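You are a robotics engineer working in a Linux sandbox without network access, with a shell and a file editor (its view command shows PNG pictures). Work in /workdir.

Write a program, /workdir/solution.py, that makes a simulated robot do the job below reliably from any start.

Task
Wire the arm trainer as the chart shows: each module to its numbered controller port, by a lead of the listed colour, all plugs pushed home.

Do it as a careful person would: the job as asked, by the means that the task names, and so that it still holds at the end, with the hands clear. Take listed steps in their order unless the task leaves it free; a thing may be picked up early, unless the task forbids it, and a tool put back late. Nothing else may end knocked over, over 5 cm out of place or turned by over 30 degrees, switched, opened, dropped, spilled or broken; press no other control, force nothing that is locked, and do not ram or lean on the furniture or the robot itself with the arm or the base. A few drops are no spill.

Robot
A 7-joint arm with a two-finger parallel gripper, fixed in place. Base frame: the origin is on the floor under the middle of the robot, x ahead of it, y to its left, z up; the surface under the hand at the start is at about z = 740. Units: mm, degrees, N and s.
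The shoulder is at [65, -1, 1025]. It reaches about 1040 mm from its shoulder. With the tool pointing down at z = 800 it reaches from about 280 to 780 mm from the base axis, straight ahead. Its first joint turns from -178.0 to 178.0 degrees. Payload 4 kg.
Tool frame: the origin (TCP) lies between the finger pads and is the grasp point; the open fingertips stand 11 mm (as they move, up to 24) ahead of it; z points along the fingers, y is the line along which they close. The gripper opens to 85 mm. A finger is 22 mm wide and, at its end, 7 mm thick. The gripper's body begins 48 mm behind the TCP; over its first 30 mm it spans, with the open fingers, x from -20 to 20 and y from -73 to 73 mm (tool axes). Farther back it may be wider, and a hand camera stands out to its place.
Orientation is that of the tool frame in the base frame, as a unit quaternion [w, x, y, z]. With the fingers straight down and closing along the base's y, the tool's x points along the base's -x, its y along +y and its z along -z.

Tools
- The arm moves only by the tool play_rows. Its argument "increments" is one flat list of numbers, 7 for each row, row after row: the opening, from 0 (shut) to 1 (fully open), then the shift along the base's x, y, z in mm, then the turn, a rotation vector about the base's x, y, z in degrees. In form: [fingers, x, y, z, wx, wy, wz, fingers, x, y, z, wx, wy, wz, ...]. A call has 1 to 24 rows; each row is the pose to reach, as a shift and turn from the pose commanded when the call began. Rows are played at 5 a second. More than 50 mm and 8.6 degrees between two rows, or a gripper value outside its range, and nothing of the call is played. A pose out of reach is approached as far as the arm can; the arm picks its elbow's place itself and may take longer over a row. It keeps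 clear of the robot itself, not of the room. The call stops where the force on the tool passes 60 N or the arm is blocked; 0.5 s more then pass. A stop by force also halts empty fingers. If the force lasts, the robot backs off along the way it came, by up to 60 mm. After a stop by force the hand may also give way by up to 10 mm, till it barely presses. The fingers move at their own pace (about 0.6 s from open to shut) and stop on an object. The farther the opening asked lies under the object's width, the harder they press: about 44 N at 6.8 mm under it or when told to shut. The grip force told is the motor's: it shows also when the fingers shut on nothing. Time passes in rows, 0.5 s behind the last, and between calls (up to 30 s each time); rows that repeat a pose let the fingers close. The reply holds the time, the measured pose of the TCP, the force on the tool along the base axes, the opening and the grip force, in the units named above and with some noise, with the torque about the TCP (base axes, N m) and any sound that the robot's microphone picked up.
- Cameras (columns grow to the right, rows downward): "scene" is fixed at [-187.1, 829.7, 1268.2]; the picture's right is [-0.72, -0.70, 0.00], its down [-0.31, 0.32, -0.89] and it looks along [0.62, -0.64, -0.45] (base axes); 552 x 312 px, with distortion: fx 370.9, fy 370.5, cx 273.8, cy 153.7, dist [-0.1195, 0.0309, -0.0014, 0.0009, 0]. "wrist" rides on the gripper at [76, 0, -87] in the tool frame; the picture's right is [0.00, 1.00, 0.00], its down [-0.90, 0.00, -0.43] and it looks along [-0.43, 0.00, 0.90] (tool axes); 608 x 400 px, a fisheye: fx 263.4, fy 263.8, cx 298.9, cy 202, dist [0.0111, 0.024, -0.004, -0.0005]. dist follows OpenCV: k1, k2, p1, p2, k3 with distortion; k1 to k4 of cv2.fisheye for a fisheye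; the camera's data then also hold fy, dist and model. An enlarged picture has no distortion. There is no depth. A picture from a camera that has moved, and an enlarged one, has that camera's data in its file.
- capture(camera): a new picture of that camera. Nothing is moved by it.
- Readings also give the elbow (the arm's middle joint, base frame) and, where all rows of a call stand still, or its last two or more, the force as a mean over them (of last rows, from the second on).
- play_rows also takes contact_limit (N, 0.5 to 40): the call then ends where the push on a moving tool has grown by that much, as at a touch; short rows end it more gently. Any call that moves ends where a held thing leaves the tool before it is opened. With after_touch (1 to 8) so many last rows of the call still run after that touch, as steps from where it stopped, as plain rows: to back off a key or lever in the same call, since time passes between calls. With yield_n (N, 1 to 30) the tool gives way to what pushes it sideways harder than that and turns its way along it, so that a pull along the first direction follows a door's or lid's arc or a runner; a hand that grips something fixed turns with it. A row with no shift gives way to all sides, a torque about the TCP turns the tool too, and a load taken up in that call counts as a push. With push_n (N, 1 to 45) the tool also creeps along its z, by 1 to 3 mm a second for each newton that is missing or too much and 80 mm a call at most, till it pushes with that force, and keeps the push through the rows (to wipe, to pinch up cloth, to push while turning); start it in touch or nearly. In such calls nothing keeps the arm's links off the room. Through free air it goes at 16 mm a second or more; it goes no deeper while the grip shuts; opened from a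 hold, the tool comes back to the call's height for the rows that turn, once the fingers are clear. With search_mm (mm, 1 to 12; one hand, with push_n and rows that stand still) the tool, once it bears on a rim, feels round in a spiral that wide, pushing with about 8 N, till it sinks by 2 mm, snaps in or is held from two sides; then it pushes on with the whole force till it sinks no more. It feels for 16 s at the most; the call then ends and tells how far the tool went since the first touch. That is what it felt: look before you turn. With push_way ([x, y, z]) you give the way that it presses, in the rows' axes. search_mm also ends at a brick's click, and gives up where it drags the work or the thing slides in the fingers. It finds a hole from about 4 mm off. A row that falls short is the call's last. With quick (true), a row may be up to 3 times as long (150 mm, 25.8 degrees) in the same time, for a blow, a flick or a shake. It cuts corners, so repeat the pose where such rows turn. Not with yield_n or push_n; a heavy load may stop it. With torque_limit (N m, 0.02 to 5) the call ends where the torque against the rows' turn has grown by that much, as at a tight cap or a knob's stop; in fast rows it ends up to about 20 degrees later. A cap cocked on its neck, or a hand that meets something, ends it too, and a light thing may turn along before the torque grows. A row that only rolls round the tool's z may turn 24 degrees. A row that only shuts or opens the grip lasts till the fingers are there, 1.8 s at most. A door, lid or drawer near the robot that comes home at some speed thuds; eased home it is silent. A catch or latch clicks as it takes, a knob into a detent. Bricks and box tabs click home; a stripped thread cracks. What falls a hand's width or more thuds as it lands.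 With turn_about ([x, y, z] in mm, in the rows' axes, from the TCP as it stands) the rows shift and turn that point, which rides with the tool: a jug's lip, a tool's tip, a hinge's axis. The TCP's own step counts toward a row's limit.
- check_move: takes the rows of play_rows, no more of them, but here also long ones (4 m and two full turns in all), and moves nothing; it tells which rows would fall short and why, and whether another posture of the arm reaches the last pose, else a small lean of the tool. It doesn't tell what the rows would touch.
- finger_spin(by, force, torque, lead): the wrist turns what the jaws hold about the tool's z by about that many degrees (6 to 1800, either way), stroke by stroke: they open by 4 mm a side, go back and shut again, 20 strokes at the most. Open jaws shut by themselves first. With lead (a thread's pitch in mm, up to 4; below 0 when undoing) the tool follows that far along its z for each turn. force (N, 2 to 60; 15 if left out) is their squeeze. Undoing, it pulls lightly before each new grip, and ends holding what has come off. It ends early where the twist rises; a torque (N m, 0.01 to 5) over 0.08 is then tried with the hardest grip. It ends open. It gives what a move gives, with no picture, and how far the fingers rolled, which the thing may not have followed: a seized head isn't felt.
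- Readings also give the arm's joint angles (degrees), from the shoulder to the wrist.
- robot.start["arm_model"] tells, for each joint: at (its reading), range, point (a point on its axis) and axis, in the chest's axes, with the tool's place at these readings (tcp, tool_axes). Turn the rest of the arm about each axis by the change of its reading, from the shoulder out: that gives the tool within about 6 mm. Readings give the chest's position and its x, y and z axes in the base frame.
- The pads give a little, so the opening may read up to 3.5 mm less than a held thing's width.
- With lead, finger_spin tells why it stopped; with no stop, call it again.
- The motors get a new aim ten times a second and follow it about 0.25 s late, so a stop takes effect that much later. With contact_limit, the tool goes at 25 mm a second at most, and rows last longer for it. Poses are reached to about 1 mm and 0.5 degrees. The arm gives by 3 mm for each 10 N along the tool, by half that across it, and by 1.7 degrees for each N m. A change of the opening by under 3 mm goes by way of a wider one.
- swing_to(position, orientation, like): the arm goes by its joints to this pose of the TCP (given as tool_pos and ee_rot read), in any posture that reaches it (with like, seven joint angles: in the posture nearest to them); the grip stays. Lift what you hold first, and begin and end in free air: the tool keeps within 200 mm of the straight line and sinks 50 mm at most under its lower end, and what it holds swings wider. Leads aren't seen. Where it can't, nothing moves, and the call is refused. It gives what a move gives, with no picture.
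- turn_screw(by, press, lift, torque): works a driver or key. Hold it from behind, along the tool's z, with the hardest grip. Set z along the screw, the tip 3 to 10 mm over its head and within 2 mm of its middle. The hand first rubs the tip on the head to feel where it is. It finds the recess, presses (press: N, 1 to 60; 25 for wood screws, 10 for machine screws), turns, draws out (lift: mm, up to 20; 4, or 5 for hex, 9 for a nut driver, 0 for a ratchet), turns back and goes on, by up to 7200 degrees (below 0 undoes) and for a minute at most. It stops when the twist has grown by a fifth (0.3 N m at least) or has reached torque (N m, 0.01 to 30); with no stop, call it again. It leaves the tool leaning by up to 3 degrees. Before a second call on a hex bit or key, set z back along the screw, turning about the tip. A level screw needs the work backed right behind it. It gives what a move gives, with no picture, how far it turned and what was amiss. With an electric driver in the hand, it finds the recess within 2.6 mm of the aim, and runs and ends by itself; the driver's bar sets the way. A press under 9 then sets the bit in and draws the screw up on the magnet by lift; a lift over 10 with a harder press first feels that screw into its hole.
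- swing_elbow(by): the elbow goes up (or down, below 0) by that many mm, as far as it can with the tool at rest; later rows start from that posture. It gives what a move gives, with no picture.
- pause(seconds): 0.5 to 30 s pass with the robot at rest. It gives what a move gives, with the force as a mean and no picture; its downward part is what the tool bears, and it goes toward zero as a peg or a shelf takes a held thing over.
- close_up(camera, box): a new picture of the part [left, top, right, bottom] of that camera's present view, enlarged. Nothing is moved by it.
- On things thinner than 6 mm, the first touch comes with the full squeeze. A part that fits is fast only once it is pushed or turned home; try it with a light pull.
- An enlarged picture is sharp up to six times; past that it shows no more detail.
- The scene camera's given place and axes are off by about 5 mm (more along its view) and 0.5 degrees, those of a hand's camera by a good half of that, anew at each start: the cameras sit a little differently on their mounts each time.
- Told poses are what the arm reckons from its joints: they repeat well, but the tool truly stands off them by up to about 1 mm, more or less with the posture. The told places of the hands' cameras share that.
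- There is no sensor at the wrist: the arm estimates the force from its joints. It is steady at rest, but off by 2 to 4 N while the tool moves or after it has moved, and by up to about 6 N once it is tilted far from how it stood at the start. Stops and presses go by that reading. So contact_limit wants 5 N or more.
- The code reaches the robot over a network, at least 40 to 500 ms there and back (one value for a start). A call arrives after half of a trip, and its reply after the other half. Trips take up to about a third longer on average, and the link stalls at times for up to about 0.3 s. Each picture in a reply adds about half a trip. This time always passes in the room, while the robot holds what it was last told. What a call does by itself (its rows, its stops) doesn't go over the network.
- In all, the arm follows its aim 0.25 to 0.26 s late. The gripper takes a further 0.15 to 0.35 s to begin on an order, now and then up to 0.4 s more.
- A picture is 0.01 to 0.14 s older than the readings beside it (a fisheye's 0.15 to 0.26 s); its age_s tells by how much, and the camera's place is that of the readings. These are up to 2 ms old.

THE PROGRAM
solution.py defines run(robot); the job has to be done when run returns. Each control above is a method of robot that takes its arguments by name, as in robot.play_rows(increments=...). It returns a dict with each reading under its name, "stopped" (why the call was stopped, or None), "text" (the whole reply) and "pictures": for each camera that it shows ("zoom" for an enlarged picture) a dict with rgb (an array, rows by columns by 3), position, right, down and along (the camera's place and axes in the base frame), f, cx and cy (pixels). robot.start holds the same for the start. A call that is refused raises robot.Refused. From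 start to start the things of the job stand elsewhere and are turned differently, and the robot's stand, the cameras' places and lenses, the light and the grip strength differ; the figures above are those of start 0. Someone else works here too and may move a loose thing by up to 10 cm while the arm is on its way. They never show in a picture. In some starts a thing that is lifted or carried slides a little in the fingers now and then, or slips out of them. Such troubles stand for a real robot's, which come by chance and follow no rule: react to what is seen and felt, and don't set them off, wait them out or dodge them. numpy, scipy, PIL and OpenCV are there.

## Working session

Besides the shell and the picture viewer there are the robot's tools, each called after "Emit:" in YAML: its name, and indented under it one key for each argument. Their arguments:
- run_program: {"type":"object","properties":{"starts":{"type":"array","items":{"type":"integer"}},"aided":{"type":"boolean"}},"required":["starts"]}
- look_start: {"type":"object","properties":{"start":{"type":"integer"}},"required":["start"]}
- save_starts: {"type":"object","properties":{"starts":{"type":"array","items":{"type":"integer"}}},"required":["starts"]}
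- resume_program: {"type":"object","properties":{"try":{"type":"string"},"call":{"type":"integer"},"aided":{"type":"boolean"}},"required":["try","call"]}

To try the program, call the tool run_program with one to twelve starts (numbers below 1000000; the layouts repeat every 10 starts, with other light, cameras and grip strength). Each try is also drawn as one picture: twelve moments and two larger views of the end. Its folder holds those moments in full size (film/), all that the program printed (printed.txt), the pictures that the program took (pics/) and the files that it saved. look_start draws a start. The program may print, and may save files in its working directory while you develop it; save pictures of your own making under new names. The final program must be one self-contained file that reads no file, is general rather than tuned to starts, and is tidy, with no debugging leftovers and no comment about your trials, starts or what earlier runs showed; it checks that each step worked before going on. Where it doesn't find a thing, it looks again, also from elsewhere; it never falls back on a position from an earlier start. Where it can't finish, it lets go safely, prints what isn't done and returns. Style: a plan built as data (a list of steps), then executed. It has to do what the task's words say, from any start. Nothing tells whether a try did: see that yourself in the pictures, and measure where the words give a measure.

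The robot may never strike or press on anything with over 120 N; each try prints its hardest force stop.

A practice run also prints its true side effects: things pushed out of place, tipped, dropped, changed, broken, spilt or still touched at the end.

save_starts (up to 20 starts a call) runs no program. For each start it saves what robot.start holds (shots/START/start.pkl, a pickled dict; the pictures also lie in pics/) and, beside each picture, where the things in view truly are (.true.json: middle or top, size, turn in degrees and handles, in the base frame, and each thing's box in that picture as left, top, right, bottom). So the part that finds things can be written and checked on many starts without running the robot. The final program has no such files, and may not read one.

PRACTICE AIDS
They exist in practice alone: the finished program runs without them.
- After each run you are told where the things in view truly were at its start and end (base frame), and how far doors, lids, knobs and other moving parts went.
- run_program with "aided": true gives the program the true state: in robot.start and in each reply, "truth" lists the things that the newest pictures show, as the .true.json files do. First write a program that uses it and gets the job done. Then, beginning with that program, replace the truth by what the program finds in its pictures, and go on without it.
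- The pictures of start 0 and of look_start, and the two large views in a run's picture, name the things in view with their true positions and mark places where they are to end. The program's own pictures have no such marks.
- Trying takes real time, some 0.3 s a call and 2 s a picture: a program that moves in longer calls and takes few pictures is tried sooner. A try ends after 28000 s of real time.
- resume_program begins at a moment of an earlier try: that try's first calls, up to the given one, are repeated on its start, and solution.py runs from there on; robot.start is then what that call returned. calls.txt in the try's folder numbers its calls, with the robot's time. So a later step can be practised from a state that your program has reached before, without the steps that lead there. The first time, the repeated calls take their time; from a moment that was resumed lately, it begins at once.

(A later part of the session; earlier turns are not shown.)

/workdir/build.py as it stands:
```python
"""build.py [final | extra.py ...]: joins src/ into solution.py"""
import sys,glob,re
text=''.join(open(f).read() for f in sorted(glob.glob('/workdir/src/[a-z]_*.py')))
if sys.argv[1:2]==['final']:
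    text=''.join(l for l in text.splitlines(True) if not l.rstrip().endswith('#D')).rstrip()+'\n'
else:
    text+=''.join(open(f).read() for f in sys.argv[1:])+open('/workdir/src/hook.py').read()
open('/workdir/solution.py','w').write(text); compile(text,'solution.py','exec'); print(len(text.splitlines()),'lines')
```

View /workdir/v/a.png

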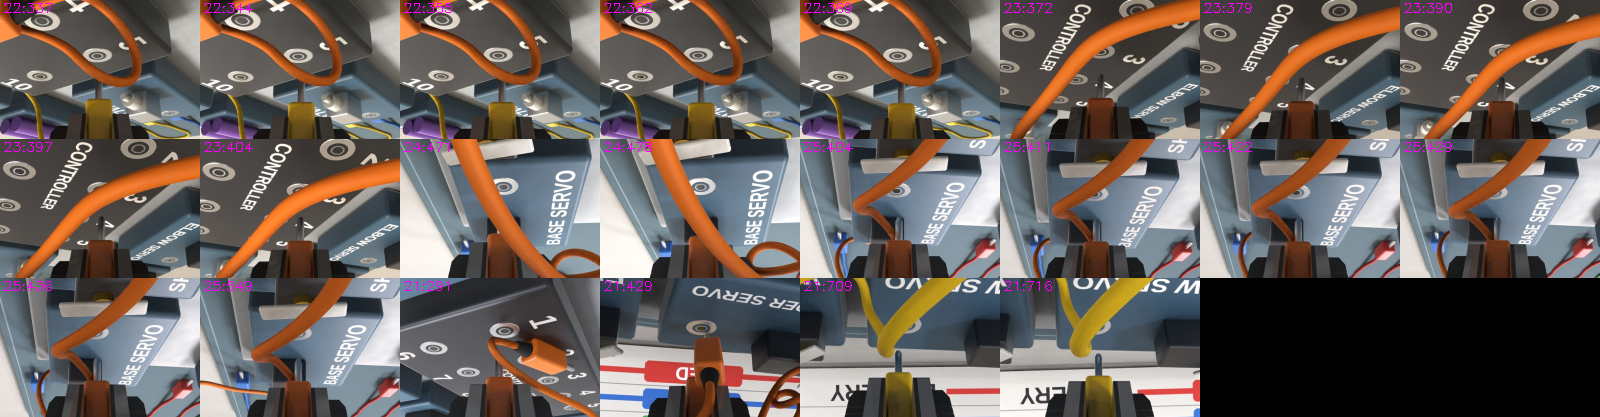

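```bash
cd /workdir && wc -l src/*.py build.py && cat src/a_base.py && cat src/b_arm.py
```

```text
  373 src/a_base.py
  163 src/b_arm.py
  392 src/c_survey.py
  569 src/d_work.py
   64 src/hook.py
    8 build.py
 1569 total
"""Wires the arm trainer as its chart shows.

The hand camera surveys the trainer and reads the chart; from that a plan is made, one step for
each lead. A plug lies flat but goes in upright, so it is gripped at a slant from behind and the
hand then tips over. While the first plug of a lead is carried, the second hangs free and is laid
down where it can be gripped in the same way.

Poses are 4 x 4 matrices in the base frame (or stacks of them); units are mm, degrees and N.
A plug's frame lies in the middle of its body, with x along the pin.
"""
from collections import namedtuple
from contextlib import suppress
from functools import lru_cache

import cv2
import numpy as np
from numpy.linalg import inv, norm
from scipy.optimize import least_squares, linear_sum_assignment
from scipy.spatial.transform import Rotation

AHEAD, ASIDE, UP = np.eye(3)
TABLE_Z = 740.0

# The leads.
BODY = np.array([13.0, 6.0, 6.0])       # half sizes of a plug's body
ROUNDING = 2.1                          # radius of its edges
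TIP = np.array([27.0, 0.0, 0.0])        # end of the pin
BOOT = np.array([-21.0, 0.0, 0.0])      # where the cable leaves the plug
PIN = 14.0
PLUG_HEIGHT = 36.0                      # of a seated plug
CABLE = 285.0
BEND = 17.0                             # radius in which a cable sags

# Range of hue; strong and weak channel; their least contrast; brightness from which glare sets in.
COLOURS = {"red": (-12, 12, 0, 2, 0.34, 170),
           "orange": (12, 39, 0, 2, 0.39, 170),
           "yellow": (39, 70, 0, 2, 0.33, 170),
           "green": (105, 160, 1, 2, 0.20, 190),
           "blue": (205, 236, 2, 1, 0.22, 255)}

# The trainer: boxes as (left, right, near, far), heights above the mat.
SOCKETS = 20
DECK = 30.0                             # tops of the controller and the modules
RING_DEPTH = 0.7                        # a socket's ring shows this far under the deck
MAT = (-437, 437, -183, 183)
PLATE = (-220, 220, -160, 160)
CONTROLLER = (-98, 98, -50, 50)
MODULE = (-80, 20, -40, 24)             # from its socket, as are the next two
MODULE_PART = (-76, -22, -16, 24)
MODULE_LABEL = (-79, 19, -39, -18)

# The hand.
STROKE = 85.0
FINGERTIP = 23.8                        # ahead of the TCP when nearly shut
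PAD = 11.0                              # half a finger's width
AJAR = 25.0                             # the opening with which a plug is approached and left

UNFIT = 100.0                           # a pose that costs this much can't be used


class Trouble(Exception):
    """A step didn't work out as it should."""


# ---------------------------------------------------------------------------- geometry

def wrap(angle):
    return (angle + 180) % 360 - 180


def heading(angle):
    angle = np.radians(angle)
    return np.stack([np.cos(angle), np.sin(angle), np.zeros_like(angle)], -1)


def bearing(vector):
    return np.degrees(np.arctan2(vector[..., 1], vector[..., 0]))


def unit(vector):
    return vector / (norm(vector, axis=-1, keepdims=True) + 1e-9)


def level_distance(a, b):
    return norm(a[..., :2] - b[..., :2], axis=-1)


def euler(order, *angles):
    angles = np.stack(np.broadcast_arrays(*angles), -1)
    turns = Rotation.from_euler(order, angles.reshape(-1, len(order)), degrees=True)
    return turns.as_matrix().reshape(angles.shape[:-1] + (3, 3))


def turn(vector):
    turns = Rotation.from_rotvec(np.reshape(vector, (-1, 3)), degrees=True)
    return turns.as_matrix().reshape(np.shape(vector) + (3,))


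def turn_between(a, b):
    """The rotation vector, in base axes, from the orientation of pose a to that of pose b."""
    return Rotation.from_matrix(b[..., :3, :3] @ inv(a[..., :3, :3])).as_rotvec(degrees=True)


def frame(axes=np.eye(3), origin=(0, 0, 0)):
    pose = np.tile(np.eye(4), np.broadcast_shapes(np.shape(axes)[:-2], np.shape(origin)[:-1]) + (1, 1))
    pose[..., :3, :3], pose[..., :3, 3] = axes, origin
    return pose


def place(pose):
    return pose[..., :3, 3]


def shifted(pose, shift):
    return frame(pose[..., :3, :3], place(pose) + shift)


def apply(pose, points):
    """Points given in the pose's frame, in the base frame."""
    points = np.asarray(points, float)
    origin = place(pose) if pose.ndim == 2 or points.ndim == 1 else place(pose)[..., None, :]
    return points @ np.swapaxes(pose[..., :3, :3], -1, -2) + origin


def grid(*ranges):
    """All combinations of the values, one to a row."""
    return np.stack(np.meshgrid(*ranges, indexing="ij"), -1).reshape(-1, len(ranges)).astype(float)


def corners(box, z=0.0):
    left, right, near, far = box
    return np.array([[left, near, z], [right, near, z], [right, far, z], [left, far, z]], float)


def raster(box, step):
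    """The points of a box as the pixels of a picture taken from above."""
    left, right, near, far = box
    x, y = np.meshgrid(np.arange(left, right, step), np.arange(far, near, -step))
    return np.dstack([x, y, np.zeros_like(x)])


def attitude(side, lean):
    """Tool axes with the camera toward the bearing `side` and the fingers leaning that way."""
    return euler("ZYX", side, -np.asarray(lean), 180)


def tilt_and_spin(pose):
    """A tool's orientation as its tilt from straight down (a rotation vector) and its camera's bearing."""
    along = pose[..., :3, 2]
    axis = np.cross(-UP, along)
    size = norm(axis, axis=-1, keepdims=True) + 1e-12
    tilt = axis / size * np.degrees(np.arctan2(size, -along[..., 2:]))
    return tilt, bearing((turn(-tilt) @ pose[..., :3, :3])[..., 0])


def shortfall(value, least, ample):
    """The cost of a margin: 0 where it is ample, 10 at the least that will do, unfit below that."""
    return 10 * np.clip((ample - value) / (ample - least), 0, None) + UNFIT * (value < least)


# ---------------------------------------------------------------------------- pictures

def pick_out(image, pixels):
    return cv2.remap(image, pixels.astype(np.float32), None, cv2.INTER_LINEAR)


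class View:
    """A picture together with the camera that took it."""

    def __init__(self, rgb, pose, focal, centre, model=None, dist=None):
        self.rgb, self.pose, self.model, self.dist = rgb, pose, model, dist
        self.focal, self.centre = np.array(focal, float), np.array(centre, float)

    @classmethod
    def of(cls, picture):
        axes = np.column_stack([picture["right"], picture["down"], picture["along"]])
        pose = frame(Rotation.from_matrix(axes).as_matrix(), picture["position"])
        return cls(picture["rgb"], pose, (picture["f"], picture.get("fy", picture["f"])),
                   (picture["cx"], picture["cy"]), picture.get("model"), picture.get("dist"))

    def pixels(self, local):
        """Where points given in the camera's frame appear."""
        if self.model == "fisheye":
            radius = norm(local[..., :2], axis=-1, keepdims=True) + 1e-9
            angle = np.arctan2(radius, local[..., 2:])
            plane = local[..., :2] / radius * angle * np.polyval([*self.dist[3::-1], 1], angle ** 2)
        else:
            plane = local[..., :2] / np.maximum(local[..., 2:], 1e-3)
            if self.dist is not None:
                k1, k2, _, _, k3 = self.dist
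                squared = np.minimum((plane ** 2).sum(-1, keepdims=True), 1.5)
                plane = plane * np.polyval([k3, k2, k1, 1], squared)
        return plane * self.focal + self.centre

    def project(self, points):
        return self.pixels(apply(inv(self.pose), points))

    def scale(self, point):
        """Pixels to the mm at that point."""
        return self.focal[0] / apply(inv(self.pose), point)[..., 2]

    def on_level(self, pixels, z):
        """The points at height z that the pixels of an undistorted picture show."""
        plane = (np.asarray(pixels) - self.centre) / self.focal
        ray = np.concatenate([plane, np.ones_like(plane[..., :1])], -1) @ self.pose[:3, :3].T
        return place(self.pose) + ray * ((z - self.pose[2, 3]) / ray[..., 2])[..., None]

    def sample(self, points, image=None):
        """The picture (or an image that matches it) at a two-dimensional array of points."""
        return pick_out(self.rgb if image is None else image, self.project(points))


def white_balance(rgb):
    """Gains that make the picture's brighter parts grey."""
    pixels = rgb.reshape(-1, 3).astype(np.float32) + 1
    pale = pixels.min(1)
    pixels = pixels[(pale > np.percentile(pale, 55)) & (pixels.max(1) < 250)]
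    return 1 / np.median(pixels / pixels.mean(1, keepdims=True), 0)


def tints(rgb, gains, slack=0):
    """For each colour of lead, how strongly the pixels have it; over 1 is beyond doubt."""
    balanced = cv2.GaussianBlur(rgb.astype(np.float32) * gains.astype(np.float32), (0, 0), 0.6)
    hue, _, value = cv2.split(cv2.cvtColor(balanced, cv2.COLOR_RGB2HSV))
    return {name: ((hue - low + slack) % 360 < high - low + 2 * slack)
            * np.clip((balanced[..., strong] - balanced[..., weak]) / least / (np.minimum(value, glare) + 25), 0, 2)
            for name, (low, high, strong, weak, least, glare) in COLOURS.items()}


def colour_masks(rgb, gains):
    return {name: (tint > 1).astype(np.uint8) for name, tint in tints(rgb, gains).items()}


def morph(mask, operation, radius):
    size = 2 * max(1, int(round(radius))) + 1
    return cv2.morphologyEx(mask, operation, cv2.getStructuringElement(cv2.MORPH_ELLIPSE, (size, size)))


def blobs(mask):
    """The pixels (column, row) of each connected part of a mask."""
    count, labels, boxes, _ = cv2.connectedComponentsWithStats(mask)
    return [np.argwhere(labels[y:y + h, x:x + w] == k)[:, ::-1] + (x, y)
            for k, (x, y, w, h, _) in enumerate(boxes) if k]


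def find_rings(view, plane, box, least):
    """The empty sockets that show within a box on a plane, best first."""
    step, half = 0.4, 23
    radius = np.hypot(*np.mgrid[-half:half + 1, -half:half + 1]) * step
    ring = 1.0 * ((radius > 4.4) & (radius < 7.6)) + 0.8 * ((radius > 2.2) & (radius < 3.0))
    points = apply(plane, raster(box, step))
    score = cv2.matchTemplate(view.sample(points).min(2).astype(np.float32),
                              cv2.GaussianBlur(ring.astype(np.float32), (0, 0), 0.8), cv2.TM_CCOEFF_NORMED)
    peaks = (score == morph(score, cv2.MORPH_DILATE, 10)) & (score > least)
    found = []
    for y, x in sorted(np.argwhere(peaks[1:-1, 1:-1]) + 1, key=lambda at: -score[at[0], at[1]]):
        dx, dy = [(a - c) / (2 * (a - 2 * b + c) - 1e-9)
                  for a, b, c in (score[y, x - 1:x + 2], score[y - 1:y + 2, x])]
        found.append(points[y + half, x + half] + plane[:3, :2] @ [dx * step, -dy * step])
    return found


# ---------------------------------------------------------------------------- a plug in a picture

# Points on the edges of pin and boot: place along the plug; radius; the edge's slope, if it runs lengthwise;
# its weight; the way along the plug in which colour lies; angles round the plug from the camera's side.
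ROUND_EDGES = np.array([(*edge, angle) for *edge, angles in [
    (26.75, 0.7, np.nan, 2.0, 0, (-25, 25)),
    (25.65, 1.2, -0.45, 1.0, 0, (-90, 90)),
    (23.5, 1.7, 0.0, 0.6, 0, (-90, 90)),
    (20.0, 1.7, 0.0, 0.6, 0, (-90, 90)),
    (-13.0, 3.9, np.nan, 1.2, 1, (-45, -15, 15, 45)),
    (-16.5, 3.3, 0.17, 0.6, 0, (-90, 90)),
    (-19.5, 2.8, 0.17, 0.6, 0, (-90, 90)),
    (-21.0, 1.9, np.nan, 1.5, -1, (-25, 25))] for angle in angles])

# Points of a plug, and how much it counts that they have its colour.
PATCHES = np.vstack([grid((-9, -3, 3, 9), (-2.5, 2.5), (0,), (0.125,)), [[-23.5, 0, 0, 0.15]],
                     grid((-19, -17.5, 20, 24), (0,), (0,), (-0.25,))])
PIN_AND_BOOT = grid((19, 21.5, 24, -16.5, -18, -19.5), (0,), (0,))
REVERSED = frame(euler("Z", 180))


def contour(eye):
    """The edges of a plug as they show from each of these places in its frame.

    Gives points, the way the edge runs at each, the way to its coloured side, and their weights.
    """
    core, parts = BODY - ROUNDING - [0, 0.05, 0.05], []
    behind = eye[:, :1] < -BODY[0]
    for axis, count, weight in ((AHEAD, 6, 0.6), (ASIDE, 5, 1.0), (UP, 5, 1.0)):
        for sign in (-1, 1):
            corner = 0
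            for _ in range(2):
                outward = sign * unit(np.cross(axis, eye - corner))
                corner = np.sign(outward) * core
            points = (corner + ROUNDING * outward)[:, None] + np.outer(np.linspace(-1, 1, count), axis * core)
            across = (points * unit(np.cross(AHEAD, eye))[:, None]).sum(-1)
            hidden = behind & (points[..., 0] < -11) & (abs(across) < 4)
            parts.append((*np.broadcast_arrays(points, axis, -outward[:, None]), weight * ~hidden))
    along, radius, slope, weight, coloured, angle = ROUND_EDGES.T[..., None]
    angle = np.arctan2(eye[:, None, 2:], eye[:, None, 1:2]) + np.radians(angle)
    outward = np.cos(angle) * ASIDE + np.sin(angle) * UP
    runs = np.where(np.isnan(slope), np.cross(AHEAD, outward), AHEAD + slope * outward)
    parts.append((*np.broadcast_arrays(along * AHEAD + radius * outward, runs, coloured * AHEAD),
                  weight.T * (behind | (coloured.T < 1))))
    return [np.concatenate(part, 1) for part in zip(*parts)]


def edge_map(rgb, blur):
    """Each pixel's edge as cosine and sine of twice its direction; faint edges count like strong ones."""
    image = cv2.GaussianBlur(np.sqrt(rgb.astype(np.float32) + 4), (0, 0), blur)
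    image -= 0.5 * image.mean(2, keepdims=True)
    dx, dy = blur * cv2.Sobel(image, -1, 1, 0), blur * cv2.Sobel(image, -1, 0, 1)
    xx, yy, xy = (dx * dx).sum(2), (dy * dy).sum(2), (dx * dy).sum(2)
    return np.dstack([yy - xx, -2 * xy]) / (morph(xx + yy, cv2.MORPH_DILATE, 2 * blur) + 0.4)[..., None]


class Clues:
    """The edges and colours of a picture, to which plugs are fitted."""

    def __init__(self, view, gains, point):
        scale = float(view.scale(point))
        self.view, self.tints = view, tints(view.rgb, gains, slack=8)
        self.shade = np.log(cv2.GaussianBlur(view.rgb.max(2).astype(np.float32), (0, 0), 0.4 * scale) + 10)
        blurs = sorted({max(blur, 0.7 / scale) for blur in (0.7, 0.35, 0.17)}, reverse=True)
        self.levels = [(blur, edge_map(view.rgb, blur * scale)) for blur in blurs]

    def agreement(self, poses, colour, level=-1):
        """How well plugs at these poses agree with the picture; about 1 for a clear one."""
        (blur, edges), tint = self.levels[level], self.tints[colour]
        local = inv(self.view.pose) @ poses

        def pixels(points):
            return self.view.pixels(apply(local, points))

        points, runs, inward, weights = contour(place(inv(local)))
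        at = pixels(points)
        runs, reach = pixels(points + runs) - at, (pixels(points + inward) - at) * (0.35 + 1.5 * blur)
        weights = weights * norm(runs, axis=-1)
        cos, sin = np.moveaxis(unit(runs), -1, 0)
        match = (pick_out(edges, at) * np.dstack([cos * cos - sin * sin, 2 * cos * sin])).sum(-1)
        step = pick_out(tint, at + reach) - pick_out(tint, at - reach)
        match *= np.where(inward.any(-1), np.clip(0.15 + 2.5 * step, 0, 1), 1)
        filled = np.clip(2 * pick_out(tint, pixels(PATCHES[None, :, :3])) - 0.6, 0, 1) @ PATCHES[:, 3]
        gleam = np.tanh(2 * pick_out(self.shade, pixels(PIN_AND_BOOT[None])) @ np.sign(PIN_AND_BOOT[:, 0]) / 3)
        return (match * weights).sum(1) / weights.sum(1) + 0.3 * filled + 0.1 * gleam

    def fit(self, pose, colour, shifts, turns, effort=80):
        """The best pose for a plug near the given one, and its agreement.

        shifts are three vectors, and turns three angles about the plug's axes, by which it may well be off.
        """
        chance = np.random.default_rng(0)

        def posed(x):
            return shifted(pose @ frame(turn(x[..., 3:] * turns)), x[..., :3] @ shifts)

        trials = chance.normal(size=(40 * effort, 6))
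        for level, (blur, _) in enumerate(self.levels):
            for _ in range(5):
                merit = self.agreement(posed(trials), colour, level) - 0.006 * (trials ** 2).sum(1)
                best = trials[np.argsort(-merit)[:effort]]
                a, b, c = best[chance.integers(effort, size=(3, 8 * effort))]
                trials = np.vstack([best, a + 0.6 * (b - c) + chance.normal(0, 0.02 * blur, a.shape)])
        found = posed(best[:1])
        return found[0], self.agreement(found, colour)[0]

    def confirm(self, pose, colour, narrow, wide):
        """Fits a plug within narrow bounds, unless the picture clearly asks for the wide ones."""
        (near, fair), (far, better) = self.fit(pose, colour, *narrow, effort=30), self.fit(pose, colour, *wide)
        dbg("fit near", apply(inv(pose), place(near)), turn_between(frame(), inv(pose) @ near), fair, "far", apply(inv(pose), place(far)), turn_between(frame(), inv(pose) @ far), better)  #D
        return (far, better) if better > fair + 0.08 else (near, fair)
# ---------------------------------------------------------------------------- the robot

class Arm:
    """The robot's controls, in terms of poses."""

    def __init__(self, robot):
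        self.robot = robot
        start = robot.start
        self.take(start)
        self.asked = min(start["opening"], STROKE)
        model = start["arm_model"]
        chest = frame(np.transpose(start["chest axes"]), start["chest position"])
        joints = apply(chest, [*model["point"], model["tcp"]])
        self.shoulder = np.array([*joints[0, :2], joints[1, 2]])
        self.upper, self.fore, self.hand = norm(np.diff(joints[1::2], axis=0), axis=1)
        self.camera = View.of(start["pictures"]["wrist"])
        self.camera_in_tool = inv(self.pose) @ self.camera.pose
        self.mount = frame()            # how the camera truly sits, from where it is told to

    def take(self, reply):
        self.reply = reply
        self.pose = frame(Rotation.from_quat(np.roll(reply["ee_rot"], -1)).as_matrix(), reply["tool_pos"])

    def call(self, name, **arguments):
        try:
            reply = getattr(self.robot, name)(**arguments)
        except self.robot.Refused as refusal:
            raise Trouble(f"{name} was refused: {refusal}") from refusal
        if "tool_pos" in reply:
            self.take(reply)
        return reply

    def wrist(self, pose):
        """The wrist's place, from the shoulder."""
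        return place(pose) - self.hand * pose[..., :3, 2] - self.shoulder

    def posture(self, pose):
        """The joint angles that reach a pose with the elbow up."""
        wrist = self.wrist(pose)
        span = norm(wrist, axis=-1)
        elbow = np.arccos(np.clip((span ** 2 - self.upper ** 2 - self.fore ** 2)
                                  / (2 * self.upper * self.fore), -1, 1))
        shoulder = (np.arccos(wrist[..., 2] / span)
                    - np.arctan2(self.fore * np.sin(elbow), self.upper + self.fore * np.cos(elbow)))
        forearm = euler("ZY", bearing(wrist), np.degrees(shoulder + elbow))
        rest = np.swapaxes(forearm, -1, -2) @ pose[..., :3, :3]
        return np.degrees([np.radians(bearing(wrist)), shoulder, 0 * span, elbow,
                           -np.arctan2(rest[..., 1, 2], rest[..., 0, 2]),
                           np.arccos(np.clip(rest[..., 2, 2], -1, 1)),
                           np.arctan2(rest[..., 2, 1], rest[..., 2, 0])])

    def strain(self, pose):
        """The cost of a pose for being near the limits of the arm."""
        wrist = self.wrist(pose)
        span = norm(wrist, axis=-1)
        bend, roll = self.posture(pose)[5:]
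        spin = abs(wrap(tilt_and_spin(pose)[1] - bearing(wrist)))
        return (shortfall(self.upper + self.fore - span, 14, 45) + shortfall(span, 275, 340)
                + shortfall(norm(wrist[..., :2], axis=-1), 220, 300) + shortfall(-bend, -110, -95)
                + shortfall(-spin, -152, -130) + (bend > 45) * shortfall(-abs(roll), -170, -150))

    def path(self, start, goal, least=0):
        """Poses from start to goal, a row apart; the hand never rolls past its stop.

        With a least number of rows it sets off and arrives so softly that a hanging lead hardly swings.
        """
        (tilt0, spin0), (tilt1, spin1) = tilt_and_spin(start), tilt_and_spin(goal)
        side0, side1 = bearing(self.wrist(start)), bearing(self.wrist(goal))
        spin = wrap(side1 - side0) + wrap(spin1 - side1) - wrap(spin0 - side0)

        def between(part):
            axes = turn(tilt0 + np.outer(part, tilt1 - tilt0)) @ attitude(spin0 + part * spin, 0)
            return frame(axes, place(start) + np.outer(part, place(goal) - place(start)))

        fine = between(np.linspace(0, 1, 41))
        fastest = 40 * norm(turn_between(fine[:-1], fine[1:]), axis=1).max()
        rows = max(norm(place(goal) - place(start)) / 46, fastest / 8, 1)
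        count = int(np.ceil(max(1.9 * rows, least) if least else rows))
        part = np.arange(1, count + 1) / count
        return between(part ** 3 * (10 - 15 * part + 6 * part ** 2) if least else part)

    def play(self, rows, **options):
        rows = [float(x) for row in rows for x in (self.asked / STROKE, *row)]
        return self.call("play_rows", increments=rows, **options)

    def move(self, *goals, least=0):
        """Goes through the poses in free air and comes to rest at the last."""
        poses = [self.pose]
        for goal in goals:
            poses += list(self.path(poses[-1], goal, least))
        poses = np.array(poses[1:] + poses[-1:])
        for first in range(0, len(poses), 24):
            part = poses[first:first + 24]
            if norm(place(part[0]) - place(self.pose)) > 50 or norm(turn_between(self.pose, part[0])) > 8.6:
                break
            reply = self.play(np.hstack([place(part) - place(self.pose), turn_between(self.pose, part)]))
            if reply["stopped"]:
                raise Trouble(f"a move was stopped: {reply['stopped']}")
        if not self.is_at(goals[-1]):
            self.swing(goals[-1])

    def glide(self, goal, least=23):
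        """Goes to a pose softly, in stages that one call each can play."""
        whole = self.path(self.pose, goal)
        stages = int(np.ceil(len(whole) / 11))
        for stage in range(1, stages + 1):
            self.move(whole[len(whole) * stage // stages - 1], least=least)

    def is_at(self, goal):
        return norm(place(goal) - place(self.pose)) < 4 and norm(turn_between(self.pose, goal)) < 3

    def swing(self, goal):
        """Goes to a pose by the joints, into the usual posture."""
        dbg("SWING", place(goal), "from", place(self.pose), self.reply["joint angles"])  #D
        if min(goal[2, 3], self.pose[2, 3]) < TABLE_Z + 190:       # too low for so loose a way
            raise Trouble("the arm didn't get where it should")
        quaternion = np.roll(Rotation.from_matrix(goal[:3, :3]).as_quat(), 1)
        self.call("swing_to", position=place(goal).tolist(), orientation=quaternion.tolist(),
                  like=self.posture(goal).tolist())
        if not self.is_at(goal):
            raise Trouble("the arm didn't get where it should")

    def unwind(self):
        """Takes up the usual posture if the arm has drifted far from it."""
        drift = abs(np.array(self.reply["joint angles"]) - self.posture(self.pose))
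        if drift[4:].max() > 35:
            self.swing(self.pose)

    def feel(self, shift, step=2.0, limit=6.0):
        """Moves slowly by a shift, or till the tool touches something; tells whether it did."""
        count = int(np.clip(np.ceil(norm(shift) / step), 1, 24))
        rows = [[*(shift * (k + 1) / count), 0, 0, 0] for k in range(count)]
        return bool(self.play(rows, contact_limit=limit)["stopped"])

    def nudge(self, shift, count=1):
        """Shifts the arm's aim, whatever the tool bears."""
        return self.play([[*(shift * min(k + 1, count) / count), 0, 0, 0] for k in range(count + 1)])

    def fingers(self, opening):
        self.asked = opening
        self.play([[0] * 6] * 2)

    def holds(self):
        return self.asked == 0 and self.reply["opening"] > 2

    def photo(self, points):
        """An enlarged picture from the hand camera that covers the points."""
        local = apply(inv(self.pose @ self.camera_in_tool @ self.mount), points)
        plane = np.clip(local[:, :2] / np.maximum(local[:, 2:], 1), -1.45, 1.45)
        (x0, y0), (x1, y1) = plane.min(0), plane.max(0)
        quad = self.camera.pixels(grid((x0, x1), (y0, y1), (1,))).reshape(2, 2, 2)
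        box = np.array([quad[0, :, 0].max(), quad[:, 0, 1].max(), quad[1, :, 0].min(), quad[:, 1, 1].min()])
        box = np.clip(box, 0, self.camera.rgb.shape[1::-1] * 2)
        view = View.of(self.call("close_up", camera="wrist", box=[int(x) for x in box])["pictures"]["zoom"])
        view.pose = view.pose @ self.mount
        return view

    def aimed(self, point, distance, side, lean):
        """The pose from which the camera looks straight at a point."""
        axes = attitude(side, lean)
        return frame(axes, point - axes @ apply(self.camera_in_tool, distance * UP))
```

```bash
cd /workdir && cat src/c_survey.py
```

```text
# ---------------------------------------------------------------------------- the survey

def find_mat(pictures):
    """The rough frame of the trainer's deck, from the blue mat; its y points away from the robot."""
    points = raster((-1200, 1200, -1200, 1200), 10) + (TABLE_Z + 15) * UP
    blue = 0
    for view in map(View.of, pictures):
        red, green, tint = cv2.split(cv2.GaussianBlur(view.rgb * white_balance(view.rgb), (0, 0), 1))
        mask = (tint - red > 0.13 * (tint + 15)) & (tint > 1.03 * green) & (tint > 35)
        blue = np.maximum(blue, view.sample(points, mask.astype(np.float32)))
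    fits = []
    for angle in range(0, 180, 2):
        x, y, _ = abs(raster((-550, 551, -551, 550), 10) @ euler("Z", angle)).transpose(2, 0, 1)
        shape = 1.5 * ((x < MAT[1]) & (y < MAT[3])) - 0.5 * ((x < MAT[1] + 40) & (y < MAT[3] + 40))
        score = cv2.filter2D(blue, -1, shape.astype(np.float32), borderType=cv2.BORDER_CONSTANT)
        fits.append((score.max() / (shape > 0).sum(), angle, score.argmax()))
    share, angle, index = max(fits)
    if share < 0.25:
        return None
    centre = points.reshape(-1, 3)[index] + 25 * UP
    return frame(euler("Z", angle if heading(angle + 90) @ centre > 0 else angle - 180), centre)


def search_mat(arm):
    """Finds the mat in the first pictures, or else by looking round."""
    deck = find_mat(arm.robot.start["pictures"].values())
    pictures = []
    for side in (60, 20, -20, -60):
        if deck is not None:
            break
        arm.move(frame(attitude(side, 25), 450 * heading(side) + (TABLE_Z + 380) * UP))
        pictures += arm.call("capture", camera="wrist")["pictures"].values()
        deck = find_mat(pictures)
    if deck is None:
        raise Trouble("the trainer's mat is nowhere to be seen")
    return deck


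def calibrate(views, deck, doubt):
    """The camera's true mount and the sockets' places, from the rings that several views show.

    doubt is how far the deck's height may be off.
    """
    groups = []
    for view in views:
        for ring in find_rings(view, deck, (-260, 260, -200, 200), 0.72):
            group = next((g for g in groups if norm(g[0][1] - ring) < 15), None)
            if group is None:
                groups.append(group := [])
            group.append((view, ring))
    groups = sorted(groups, key=len, reverse=True)[:SOCKETS]
    if len(groups) < SOCKETS or len(groups[-1]) < 2:
        return None
    index = np.array([k for k, group in enumerate(groups) for _ in group])
    to_camera = np.array([inv(view.pose) for group in groups for view, _ in group])
    seen = np.array([apply(inv(view.pose), ring) for group in groups for view, ring in group])

    def unpack(x):
        heights = np.full(SOCKETS, deck[2, 3] + doubt * x[6])
        return frame(turn(x[3:6]), x[:3]), np.column_stack([x[7:].reshape(-1, 2), heights])

    def residuals(x):
        mount, sockets = unpack(x)
        local = apply(inv(mount) @ to_camera, sockets[index, None] - RING_DEPTH * UP)[:, 0]
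        errors = local[:, :2] - seen[:, :2] / seen[:, 2:] * local[:, 2:]
        return np.concatenate([errors.ravel() / 0.3, x[:3] / 3, x[3:6] / 0.4, x[6:7]])

    guess = np.concatenate([np.zeros(7), *[group[0][1][:2] for group in groups]])
    return unpack(least_squares(residuals, guess, loss="soft_l1").x)


def lettering(shade):
    """The writing in a strip (bright on dark), cut out and brought to a standard size."""
    shade = cv2.normalize(shade.astype(np.float32), None, 0, 255, cv2.NORM_MINMAX).astype(np.uint8)
    _, ink = cv2.threshold(shade, 0, 1, cv2.THRESH_OTSU)
    letters = [part for part in blobs(ink) if np.ptp(part[:, 1]) > 0.18 * len(ink)
               and part.min() > 0 and (part.max(0) < np.array(ink.shape[::-1]) - 1).all()]
    if not letters:
        raise Trouble("some writing can't be read")
    x, y, width, height = cv2.boundingRect(np.vstack(letters).astype(np.int32))
    cut = cv2.resize(shade[y:y + height, x:x + width].astype(np.float32), (96, 24), interpolation=cv2.INTER_AREA)
    cut = cv2.GaussianBlur(cut, (0, 0), 1.2)
    return (cut - cut.mean()).ravel() / norm(cut - cut.mean())


def pair_up(written, printed):
    """For each piece of writing on the chart, the index of the same one on the trainer."""
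    likeness = np.array(written) @ np.array(printed).T
    rows, matches = linear_sum_assignment(-likeness)
    dbg("likeness", likeness[rows, matches], "next", np.sort(likeness, 1)[:, -2])  #D
    if np.sort(likeness[rows, matches])[1] < 0.35:      # the last one is told by being left over
        raise Trouble("the chart's writing doesn't match the trainer's")
    return matches


def chart_bars(view, gains, count):
    """The chart's coloured bars from top to bottom, as (colour, left end, right end)."""
    balanced = cv2.GaussianBlur(view.rgb * white_balance(view.rgb), (0, 0), 0.7)
    pale, bright = balanced.min(2), balanced.max(2)
    paper = morph(pale, cv2.MORPH_DILATE, 6) > 0.7 * np.percentile(pale, 90)
    masks = colour_masks(view.rgb, gains)
    bars = []
    for part in blobs(((bright - pale > 0.3 * (bright + 25)) & paper).astype(np.uint8)):
        shares = {colour: mask[part[:, 1], part[:, 0]].mean() for colour, mask in masks.items()}
        if len(part) < 80 or max(shares.values()) < 0.4:
            continue
        along, across = np.linalg.svd(part - part.mean(0), full_matrices=False)[2]
        reach = part @ along * np.sign(along[0])
        if 3 < np.ptp(reach) / (np.ptp(part @ across) + 1) < 14:
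            ends = part[reach < reach.min() + 2].mean(0), part[reach > reach.max() - 2].mean(0)
            bars.append((len(part), max(shares, key=shares.get), *ends))
    if len(bars) < count:
        raise Trouble("the chart isn't fully in view")
    bars = sorted(bars, key=lambda bar: -bar[0])[:count]
    return sorted((bar[1:] for bar in bars), key=lambda bar: bar[1][1] + bar[2][1])


def chart_layout(bars):
    """Maps the chart (a bar runs from x = 0 to 1; y counts rows) to pixels."""
    ends = np.array([end for bar in bars for end in bar[1:]])
    sheet = grid(range(len(bars)), (0, 1))[:, ::-1]
    warp, _ = cv2.findHomography(sheet, ends)

    def to_pixels(points):
        return cv2.perspectiveTransform(np.array(points, np.float32, ndmin=3), warp)

    if warp is None or norm(to_pixels(sheet)[0] - ends, axis=1).max() > 0.06 * norm(ends[1] - ends[0]):
        raise Trouble("the chart's rows aren't made out")
    return to_pixels


def read_chart(arm, deck, gains, count):
    """The chart's rows as (colour, lettering of the number, lettering of the name)."""
    wide = arm.photo(apply(deck, grid((-330, 330), (200, 440), (0,)).tolist() + [[0, 400, 260]]))
    extent = chart_layout(chart_bars(wide, gains, count))(grid((-0.4, 2.2), (-0.8, count - 0.2)))[0]
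    rays = np.column_stack([(extent - wide.centre) / wide.focal, np.ones(4)])
    view = arm.photo(apply(wide.pose, 500 * rays))
    bars = chart_bars(view, gains, count)
    to_pixels = chart_layout(bars)

    def strip(left, right, row):
        points = np.dstack(np.meshgrid(np.arange(left, right, 0.003), row + np.linspace(-0.46, 0.46, 48)))
        return lettering(255 - cv2.remap(view.rgb.max(2), to_pixels(points), None, cv2.INTER_LINEAR,
                                         borderMode=cv2.BORDER_REPLICATE))

    return [(bar[0], strip(-0.27, -0.02, row), strip(1.015, 2.04, row)) for row, bar in enumerate(bars)]


def hand_points(opening):
    """Points on the fingers' ends and on the rest of the hand, in the tool frame."""
    sides = np.array([-1, 1])
    pads = np.vstack([grid((-PAD, 0, PAD), sides * (opening / 2 + 1), (FINGERTIP, 12)),
                      grid((-PAD, 0, PAD), sides * (opening / 2 + 7), (FINGERTIP, 15)),
                      grid((-PAD, PAD), sides * (opening / 2 + 14), (14, 2))])
    round_parts = [heading(np.arange(0, 360, 30.0)) * radius + z * UP
                   for radius, z in ((40, -78), (40, -105), (44, -140), (48, -190), (52, -250), (55, -310))]
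    rest = np.vstack([grid((-PAD, PAD), sides * (opening / 2 + 16), (-12,)),
                      grid((-14, 14), sides * 44, (-25,)), grid((-14, 14), sides * 56, (-45,)),
                      grid((-14, 14), sides * 68, (-68,)), grid((-20, 20), (-20, 0, 20), (-16, -38, -60)),
                      grid((-54,), (-16, 0, 16), (-83, -102, -122)),
                      grid((68, 87), (-13, 13), (-82,)), grid((95,), (-13, 13), (-102,)),
                      grid((75,), (-45, -15, 15, 45), (-145, -170)), *round_parts])
    return pads, rest


class Relief:
    """How high things stand on the table, as a map from above."""

    STEP, HALF = 2.0, 760

    def __init__(self, centre):
        self.corner = centre[:2] - self.HALF
        self.heights = np.full((int(2 * self.HALF / self.STEP),) * 2, TABLE_Z, np.float32)

    def cells(self, points):
        return np.clip(np.rint((points[..., :2] - self.corner) / self.STEP).astype(int), 0, len(self.heights) - 1)

    def add(self, pose, box, top):
        """Puts a block on the map, given in the frame of a pose."""
        outline = apply(pose, corners(box, top))
        block = cv2.fillConvexPoly(np.zeros(self.heights.shape, np.uint8), self.cells(outline), 1) > 0
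        self.heights[block] = np.maximum(self.heights[block], outline[:, 2].max())

    def at(self, points, image=None):
        cells = self.cells(points)
        return (self.heights if image is None else image)[cells[..., 1], cells[..., 0]]

    def copy(self, margin=0):
        other = Relief(self.corner + self.HALF)
        other.heights = morph(self.heights, cv2.MORPH_DILATE, margin / self.STEP) if margin else self.heights.copy()
        return other


Plug = namedtuple("Plug", "colour pose strand agreement", defaults=(0, 1))


class Bench:
    """What is known of the trainer and the leads; `look` brings it up to date."""

    def __init__(self, arm):
        self.arm = arm
        arm.fingers(AJAR)
        self.home = search_mat(arm)                     # the deck's frame as it stood at first
        views = self.view_sockets()
        self.settle(*calibrate(views, self.home, 20))
        self.touch_deck()
        self.settle(*calibrate(views, self.home, 0))
        self.seated = {}                                # socket: its plug, posed in the deck's frame
        self.gains = self.marks = None

    def view_sockets(self):
        """Pictures of the trainer from several sides, enough to show all its sockets."""
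        views = []
        stands = [(155, 30, 320), (90, 20, 340), (20, 30, 320), (90, 48, 380), (130, 15, 300), (50, 15, 300)]
        for number, (side, lean, distance) in enumerate(stands):
            side += bearing(self.home[:3, 0])
            self.arm.move(self.arm.aimed(place(self.home) - 70 * heading(side), distance, side, lean))
            views += [self.arm.photo(apply(self.home, corners(box)))
                      for box in ((-170, 50, -150, 165), (10, 230, -150, 165))]
            if number >= 3 and calibrate(views, self.home, 20):
                return views
        raise Trouble("not all of the trainer's sockets are found")

    def settle(self, mount, sockets):
        """Takes over a calibration, and lays the deck's frame in the middle of the ports."""
        self.arm.mount = mount
        gaps = np.sort(norm(sockets[:, None] - sockets, axis=2))[:, 1]
        self.ports, self.modules = np.split(np.argsort(gaps), 2)        # the ports stand closer together
        ports = sockets[self.ports]
        along = np.linalg.svd(ports - ports.mean(0))[2][0]
        self.deck = self.home = frame(euler("Z", bearing(along * np.sign(along @ self.home[:3, 0]))), ports.mean(0))
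        self.layout = apply(inv(self.deck), sockets)
        dbg("mount", place(mount), turn_between(frame(), mount), "deck", place(self.deck), bearing(self.deck[:3, 0]))  #D

    def touch_deck(self):
        """Feels the deck's height with the fingertips, between the rows of ports."""
        above = frame(attitude(bearing(self.home[:3, 0]) + 165, 0), place(self.home) + (FINGERTIP + 10) * UP)
        self.arm.move(shifted(above, 60 * UP), above)
        if self.arm.feel(-20 * UP, step=1.5):
            felt = place(self.arm.pose)[2] - FINGERTIP - self.home[2, 3]
            dbg("felt", felt, place(self.arm.pose))  #D
            if abs(felt) < 5:
                self.home = shifted(self.home, felt * UP)
        self.arm.move(shifted(above, 60 * UP))

    def socket(self, index):
        return apply(self.deck, self.layout[index])

    def read_wiring(self):
        """The chart's rows as (colour, port's socket, module's socket, port's place on the chart)."""
        for across in (0, -120, 120):
            try:
                self.look(across)
                names = [self.printed(socket, MODULE_LABEL) for socket in self.modules]
                numbers = [self.printed(socket, (-16, 16, 9, 28) if self.layout[socket, 1] > 0
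                                        else (-16, 16, -28, -9)) for socket in self.ports]
                self.arm.move(self.arm.aimed(apply(self.home, [across, 190, 0]), 460,
                                             bearing(self.home[:3, 1]), 58))
                colours, chart_numbers, chart_names = zip(*read_chart(self.arm, self.home, self.gains, len(names)))
                return list(zip(colours, self.ports[pair_up(chart_numbers, numbers)],
                                self.modules[pair_up(chart_names, names)]))
            except Trouble as trouble:
                dbg("chart", trouble)  #D
                reason = trouble
        raise reason

    def printed(self, socket, box):
        return lettering(self.top.sample(apply(self.deck, self.layout[socket] + raster(box, 0.3))).min(2))

    def look(self, across=0.0):
        """Looks down on it all, from the middle or from farther along the mat."""
        side = bearing(self.home[:3, 1])
        axes = attitude(side, 16)
        eye = apply(self.home, [across, -70, 420 - DECK])
        self.arm.move(frame(axes, eye - axes @ place(self.arm.camera_in_tool)))
        self.arm.unwind()
        self.top = self.top_view()
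        if self.gains is None:
            self.gains = white_balance(self.top.sample(apply(self.deck, raster(PLATE, 1))))
        self.masks = colour_masks(self.top.rgb, self.gains)
        self.follow_trainer()
        for socket in list(self.seated):
            if find_rings(self.top, shifted(self.deck, self.socket(socket) - place(self.deck)),
                          (-13, 13, -13, 13), 0.75):
                dbg("UNSEATED", socket)  #D
                del self.seated[socket]
        self.map_relief()
        self.find_plugs()
        dbg_top(self)  #D

    def top_view(self):
        """Three enlarged pictures, put together as one that looks straight down."""
        views = [self.arm.photo(apply(self.home, corners((left, left + 400, -200, 215), -DECK)))
                 for left in (-560, 160, -200)]
        pose = frame(self.home[:3, :3] @ euler("X", 180), place(views[0].pose))
        (x, y, height), step = apply(inv(self.home), place(pose)) + DECK * UP, 0.7
        top = View(np.zeros((int(560 / step), int(1240 / step), 3), np.uint8), pose, [height / step] * 2,
                   ((620 + x) / step, (290 - y) / step))
        quad = apply(self.home, corners(PLATE))
        for view in views:
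            warp = cv2.getPerspectiveTransform(*[v.project(quad).astype(np.float32) for v in (view, top)])
            cv2.warpPerspective(view.rgb, warp, top.rgb.shape[1::-1], top.rgb, borderMode=cv2.BORDER_TRANSPARENT)
        return top

    def follow_trainer(self):
        """Finds the deck anew by the marks that are printed on it."""
        points = apply(self.deck, raster((-340, 340, -270, 270), 0.6))
        features, traits = cv2.SIFT_create(3000).detectAndCompute(self.top.sample(points).min(2), None)
        found = apply(self.deck, [(0.6 * f.pt[0] - 340, 270 - 0.6 * f.pt[1], 0) for f in features])
        if self.marks is None:
            local = apply(inv(self.deck), found)
            left, right, near, far = MODULE_LABEL
            offset = local[:, None] - self.layout[self.modules]
            flat = ((abs(local[:, 0]) < CONTROLLER[1] - 5) & (abs(local[:, 1]) < CONTROLLER[3] - 3)
                    | ((offset[..., 0] > left) & (offset[..., 0] < right)
                       & (offset[..., 1] > near) & (offset[..., 1] < far)).any(1))
            self.marks = local[flat, :2], traits[flat]
        pairs = [(a.queryIdx, a.trainIdx) for a, b in cv2.BFMatcher().knnMatch(self.marks[1], traits, k=2)
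                 if a.distance < 0.85 * b.distance]
        if len(pairs) < 12:
            raise Trouble("the trainer isn't made out")
        before, now = self.marks[0][[a for a, _ in pairs]], found[[b for _, b in pairs], :2]
        motion, agree = cv2.estimateAffinePartial2D(before, now, ransacReprojThreshold=1.2)
        if motion is None or agree.sum() < 12:
            raise Trouble("the trainer isn't made out")
        before, now = before[agree[:, 0] > 0].mean(0), now[agree[:, 0] > 0].mean(0)
        axes = euler("Z", bearing(motion[:, 0]))
        self.deck = frame(axes, [*(now - axes[:2, :2] @ before), self.deck[2, 3]])
        dbg("deck", apply(inv(self.home), place(self.deck)), round(float(bearing(self.deck[:3, 0]) - bearing(self.home[:3, 0])), 2), "marks", int(agree.sum()))  #D

    def map_relief(self):
        """Maps what a plug can lie on (ground) and what the hand has to keep off (solid)."""
        self.ground = Relief(place(self.home))
        self.ground.add(self.home, MAT, -DECK)
        self.ground.add(self.deck, PLATE, 8 - DECK)
        self.ground.add(self.deck, CONTROLLER, 0)
        modules = [self.deck @ frame(origin=self.layout[socket]) for socket in self.modules]
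        for module in modules:
            self.ground.add(module, MODULE, 0)
        self.solid = self.ground.copy()
        for module in modules:
            self.solid.add(module, MODULE_PART, 27)
        for socket in self.seated:
            self.solid.add(self.deck @ frame(origin=self.layout[socket]), (-7, 7, -7, 7), PLUG_HEIGHT)
        for rise in range(0, 400, 50):                  # the chart leans back behind the mat
            self.solid.add(self.home, (-340, 340, 205 + rise / 4, 700), rise + 20)
        self.solid.add(self.home, (MAT[1] + 15, 740, -60, 500), 40)     # things may lie beside it

    def lying_at(self, pixel):
        """Where the middle of a plug is that lies on the ground and shows at this pixel."""
        points = self.top.on_level(pixel, np.arange(self.deck[2, 3] + BODY[2], TABLE_Z, -0.5))
        return points[np.argmax(points[:, 2] - BODY[2] <= self.ground.at(points) + 0.01)]

    def find_plugs(self):
        """Finds the loose plugs, and for each the strand of cable that it belongs to."""
        self.loose, self.strands = [], {}
        clues, scale = Clues(self.top, self.gains, place(self.home)), self.top.scale(place(self.home))

        def cover(image, pose, half_sizes, value):
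            box = self.top.project(apply(pose, grid((-1, 1), (-1, 1), (-1, 1)) * half_sizes))
            cv2.fillConvexPoly(image, cv2.convexHull(np.rint(box).astype(np.int32)), value)

        for colour, mask in self.masks.items():
            joined, found = mask.copy(), []
            thickness = cv2.distanceTransform(morph(mask, cv2.MORPH_CLOSE, 0.8 * scale), cv2.DIST_L2, 5) / scale
            for socket, plug in self.seated.items():
                if plug.colour == colour:
                    cover(thickness, self.deck @ plug.pose, BODY + 2, 0)
            while thickness.max() > 3.4:            # thicker than cable
                pixel = np.unravel_index(thickness.argmax(), thickness.shape)[::-1]
                start = frame(origin=self.lying_at(pixel))
                rough, _ = clues.fit(start, colour, np.diag([5, 5, 0]), (0, 0, 180), effort=20)
                pose, agreement = max((clues.fit(guess, colour, np.diag([2, 2, 0]), (15, 10, 10), effort=15)
                                       for guess in (rough, rough @ REVERSED)), key=lambda fit: fit[1])
                dbg2("blob", colour, apply(inv(self.home), place(pose)), bearing(pose[:3, 0]), agreement, thickness.max())  #D
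                cover(thickness, start, (7, 7, 0), 0)
                on_part = self.solid.at(place(pose)) > self.ground.at(place(pose))      # parts have colours too
                if agreement > 0.6 + 0.28 * on_part and all(norm(place(pose) - place(p)) > 10 for p, _ in found):
                    middle = self.lying_at(self.top.project(place(pose)))
                    found.append((frame(euler("Z", bearing(pose[:3, 0])), middle), agreement))
                    cover(thickness, pose, BODY + 1, 0)
                    cover(joined, pose, (25, 1, 0), 1)
            self.strands[colour] = cv2.connectedComponents(morph(joined, cv2.MORPH_DILATE, 3 * scale))[1]
            self.loose += [Plug(colour, pose, self.strand_at(colour, place(pose)), agreement)
                           for pose, agreement in found]

    def strand_at(self, colour, point):
        strands = self.strands[colour]
        x, y = np.clip(np.rint(self.top.project(point)).astype(int), 0, np.array(strands.shape[::-1]) - 1)
        return strands[y, x]
```

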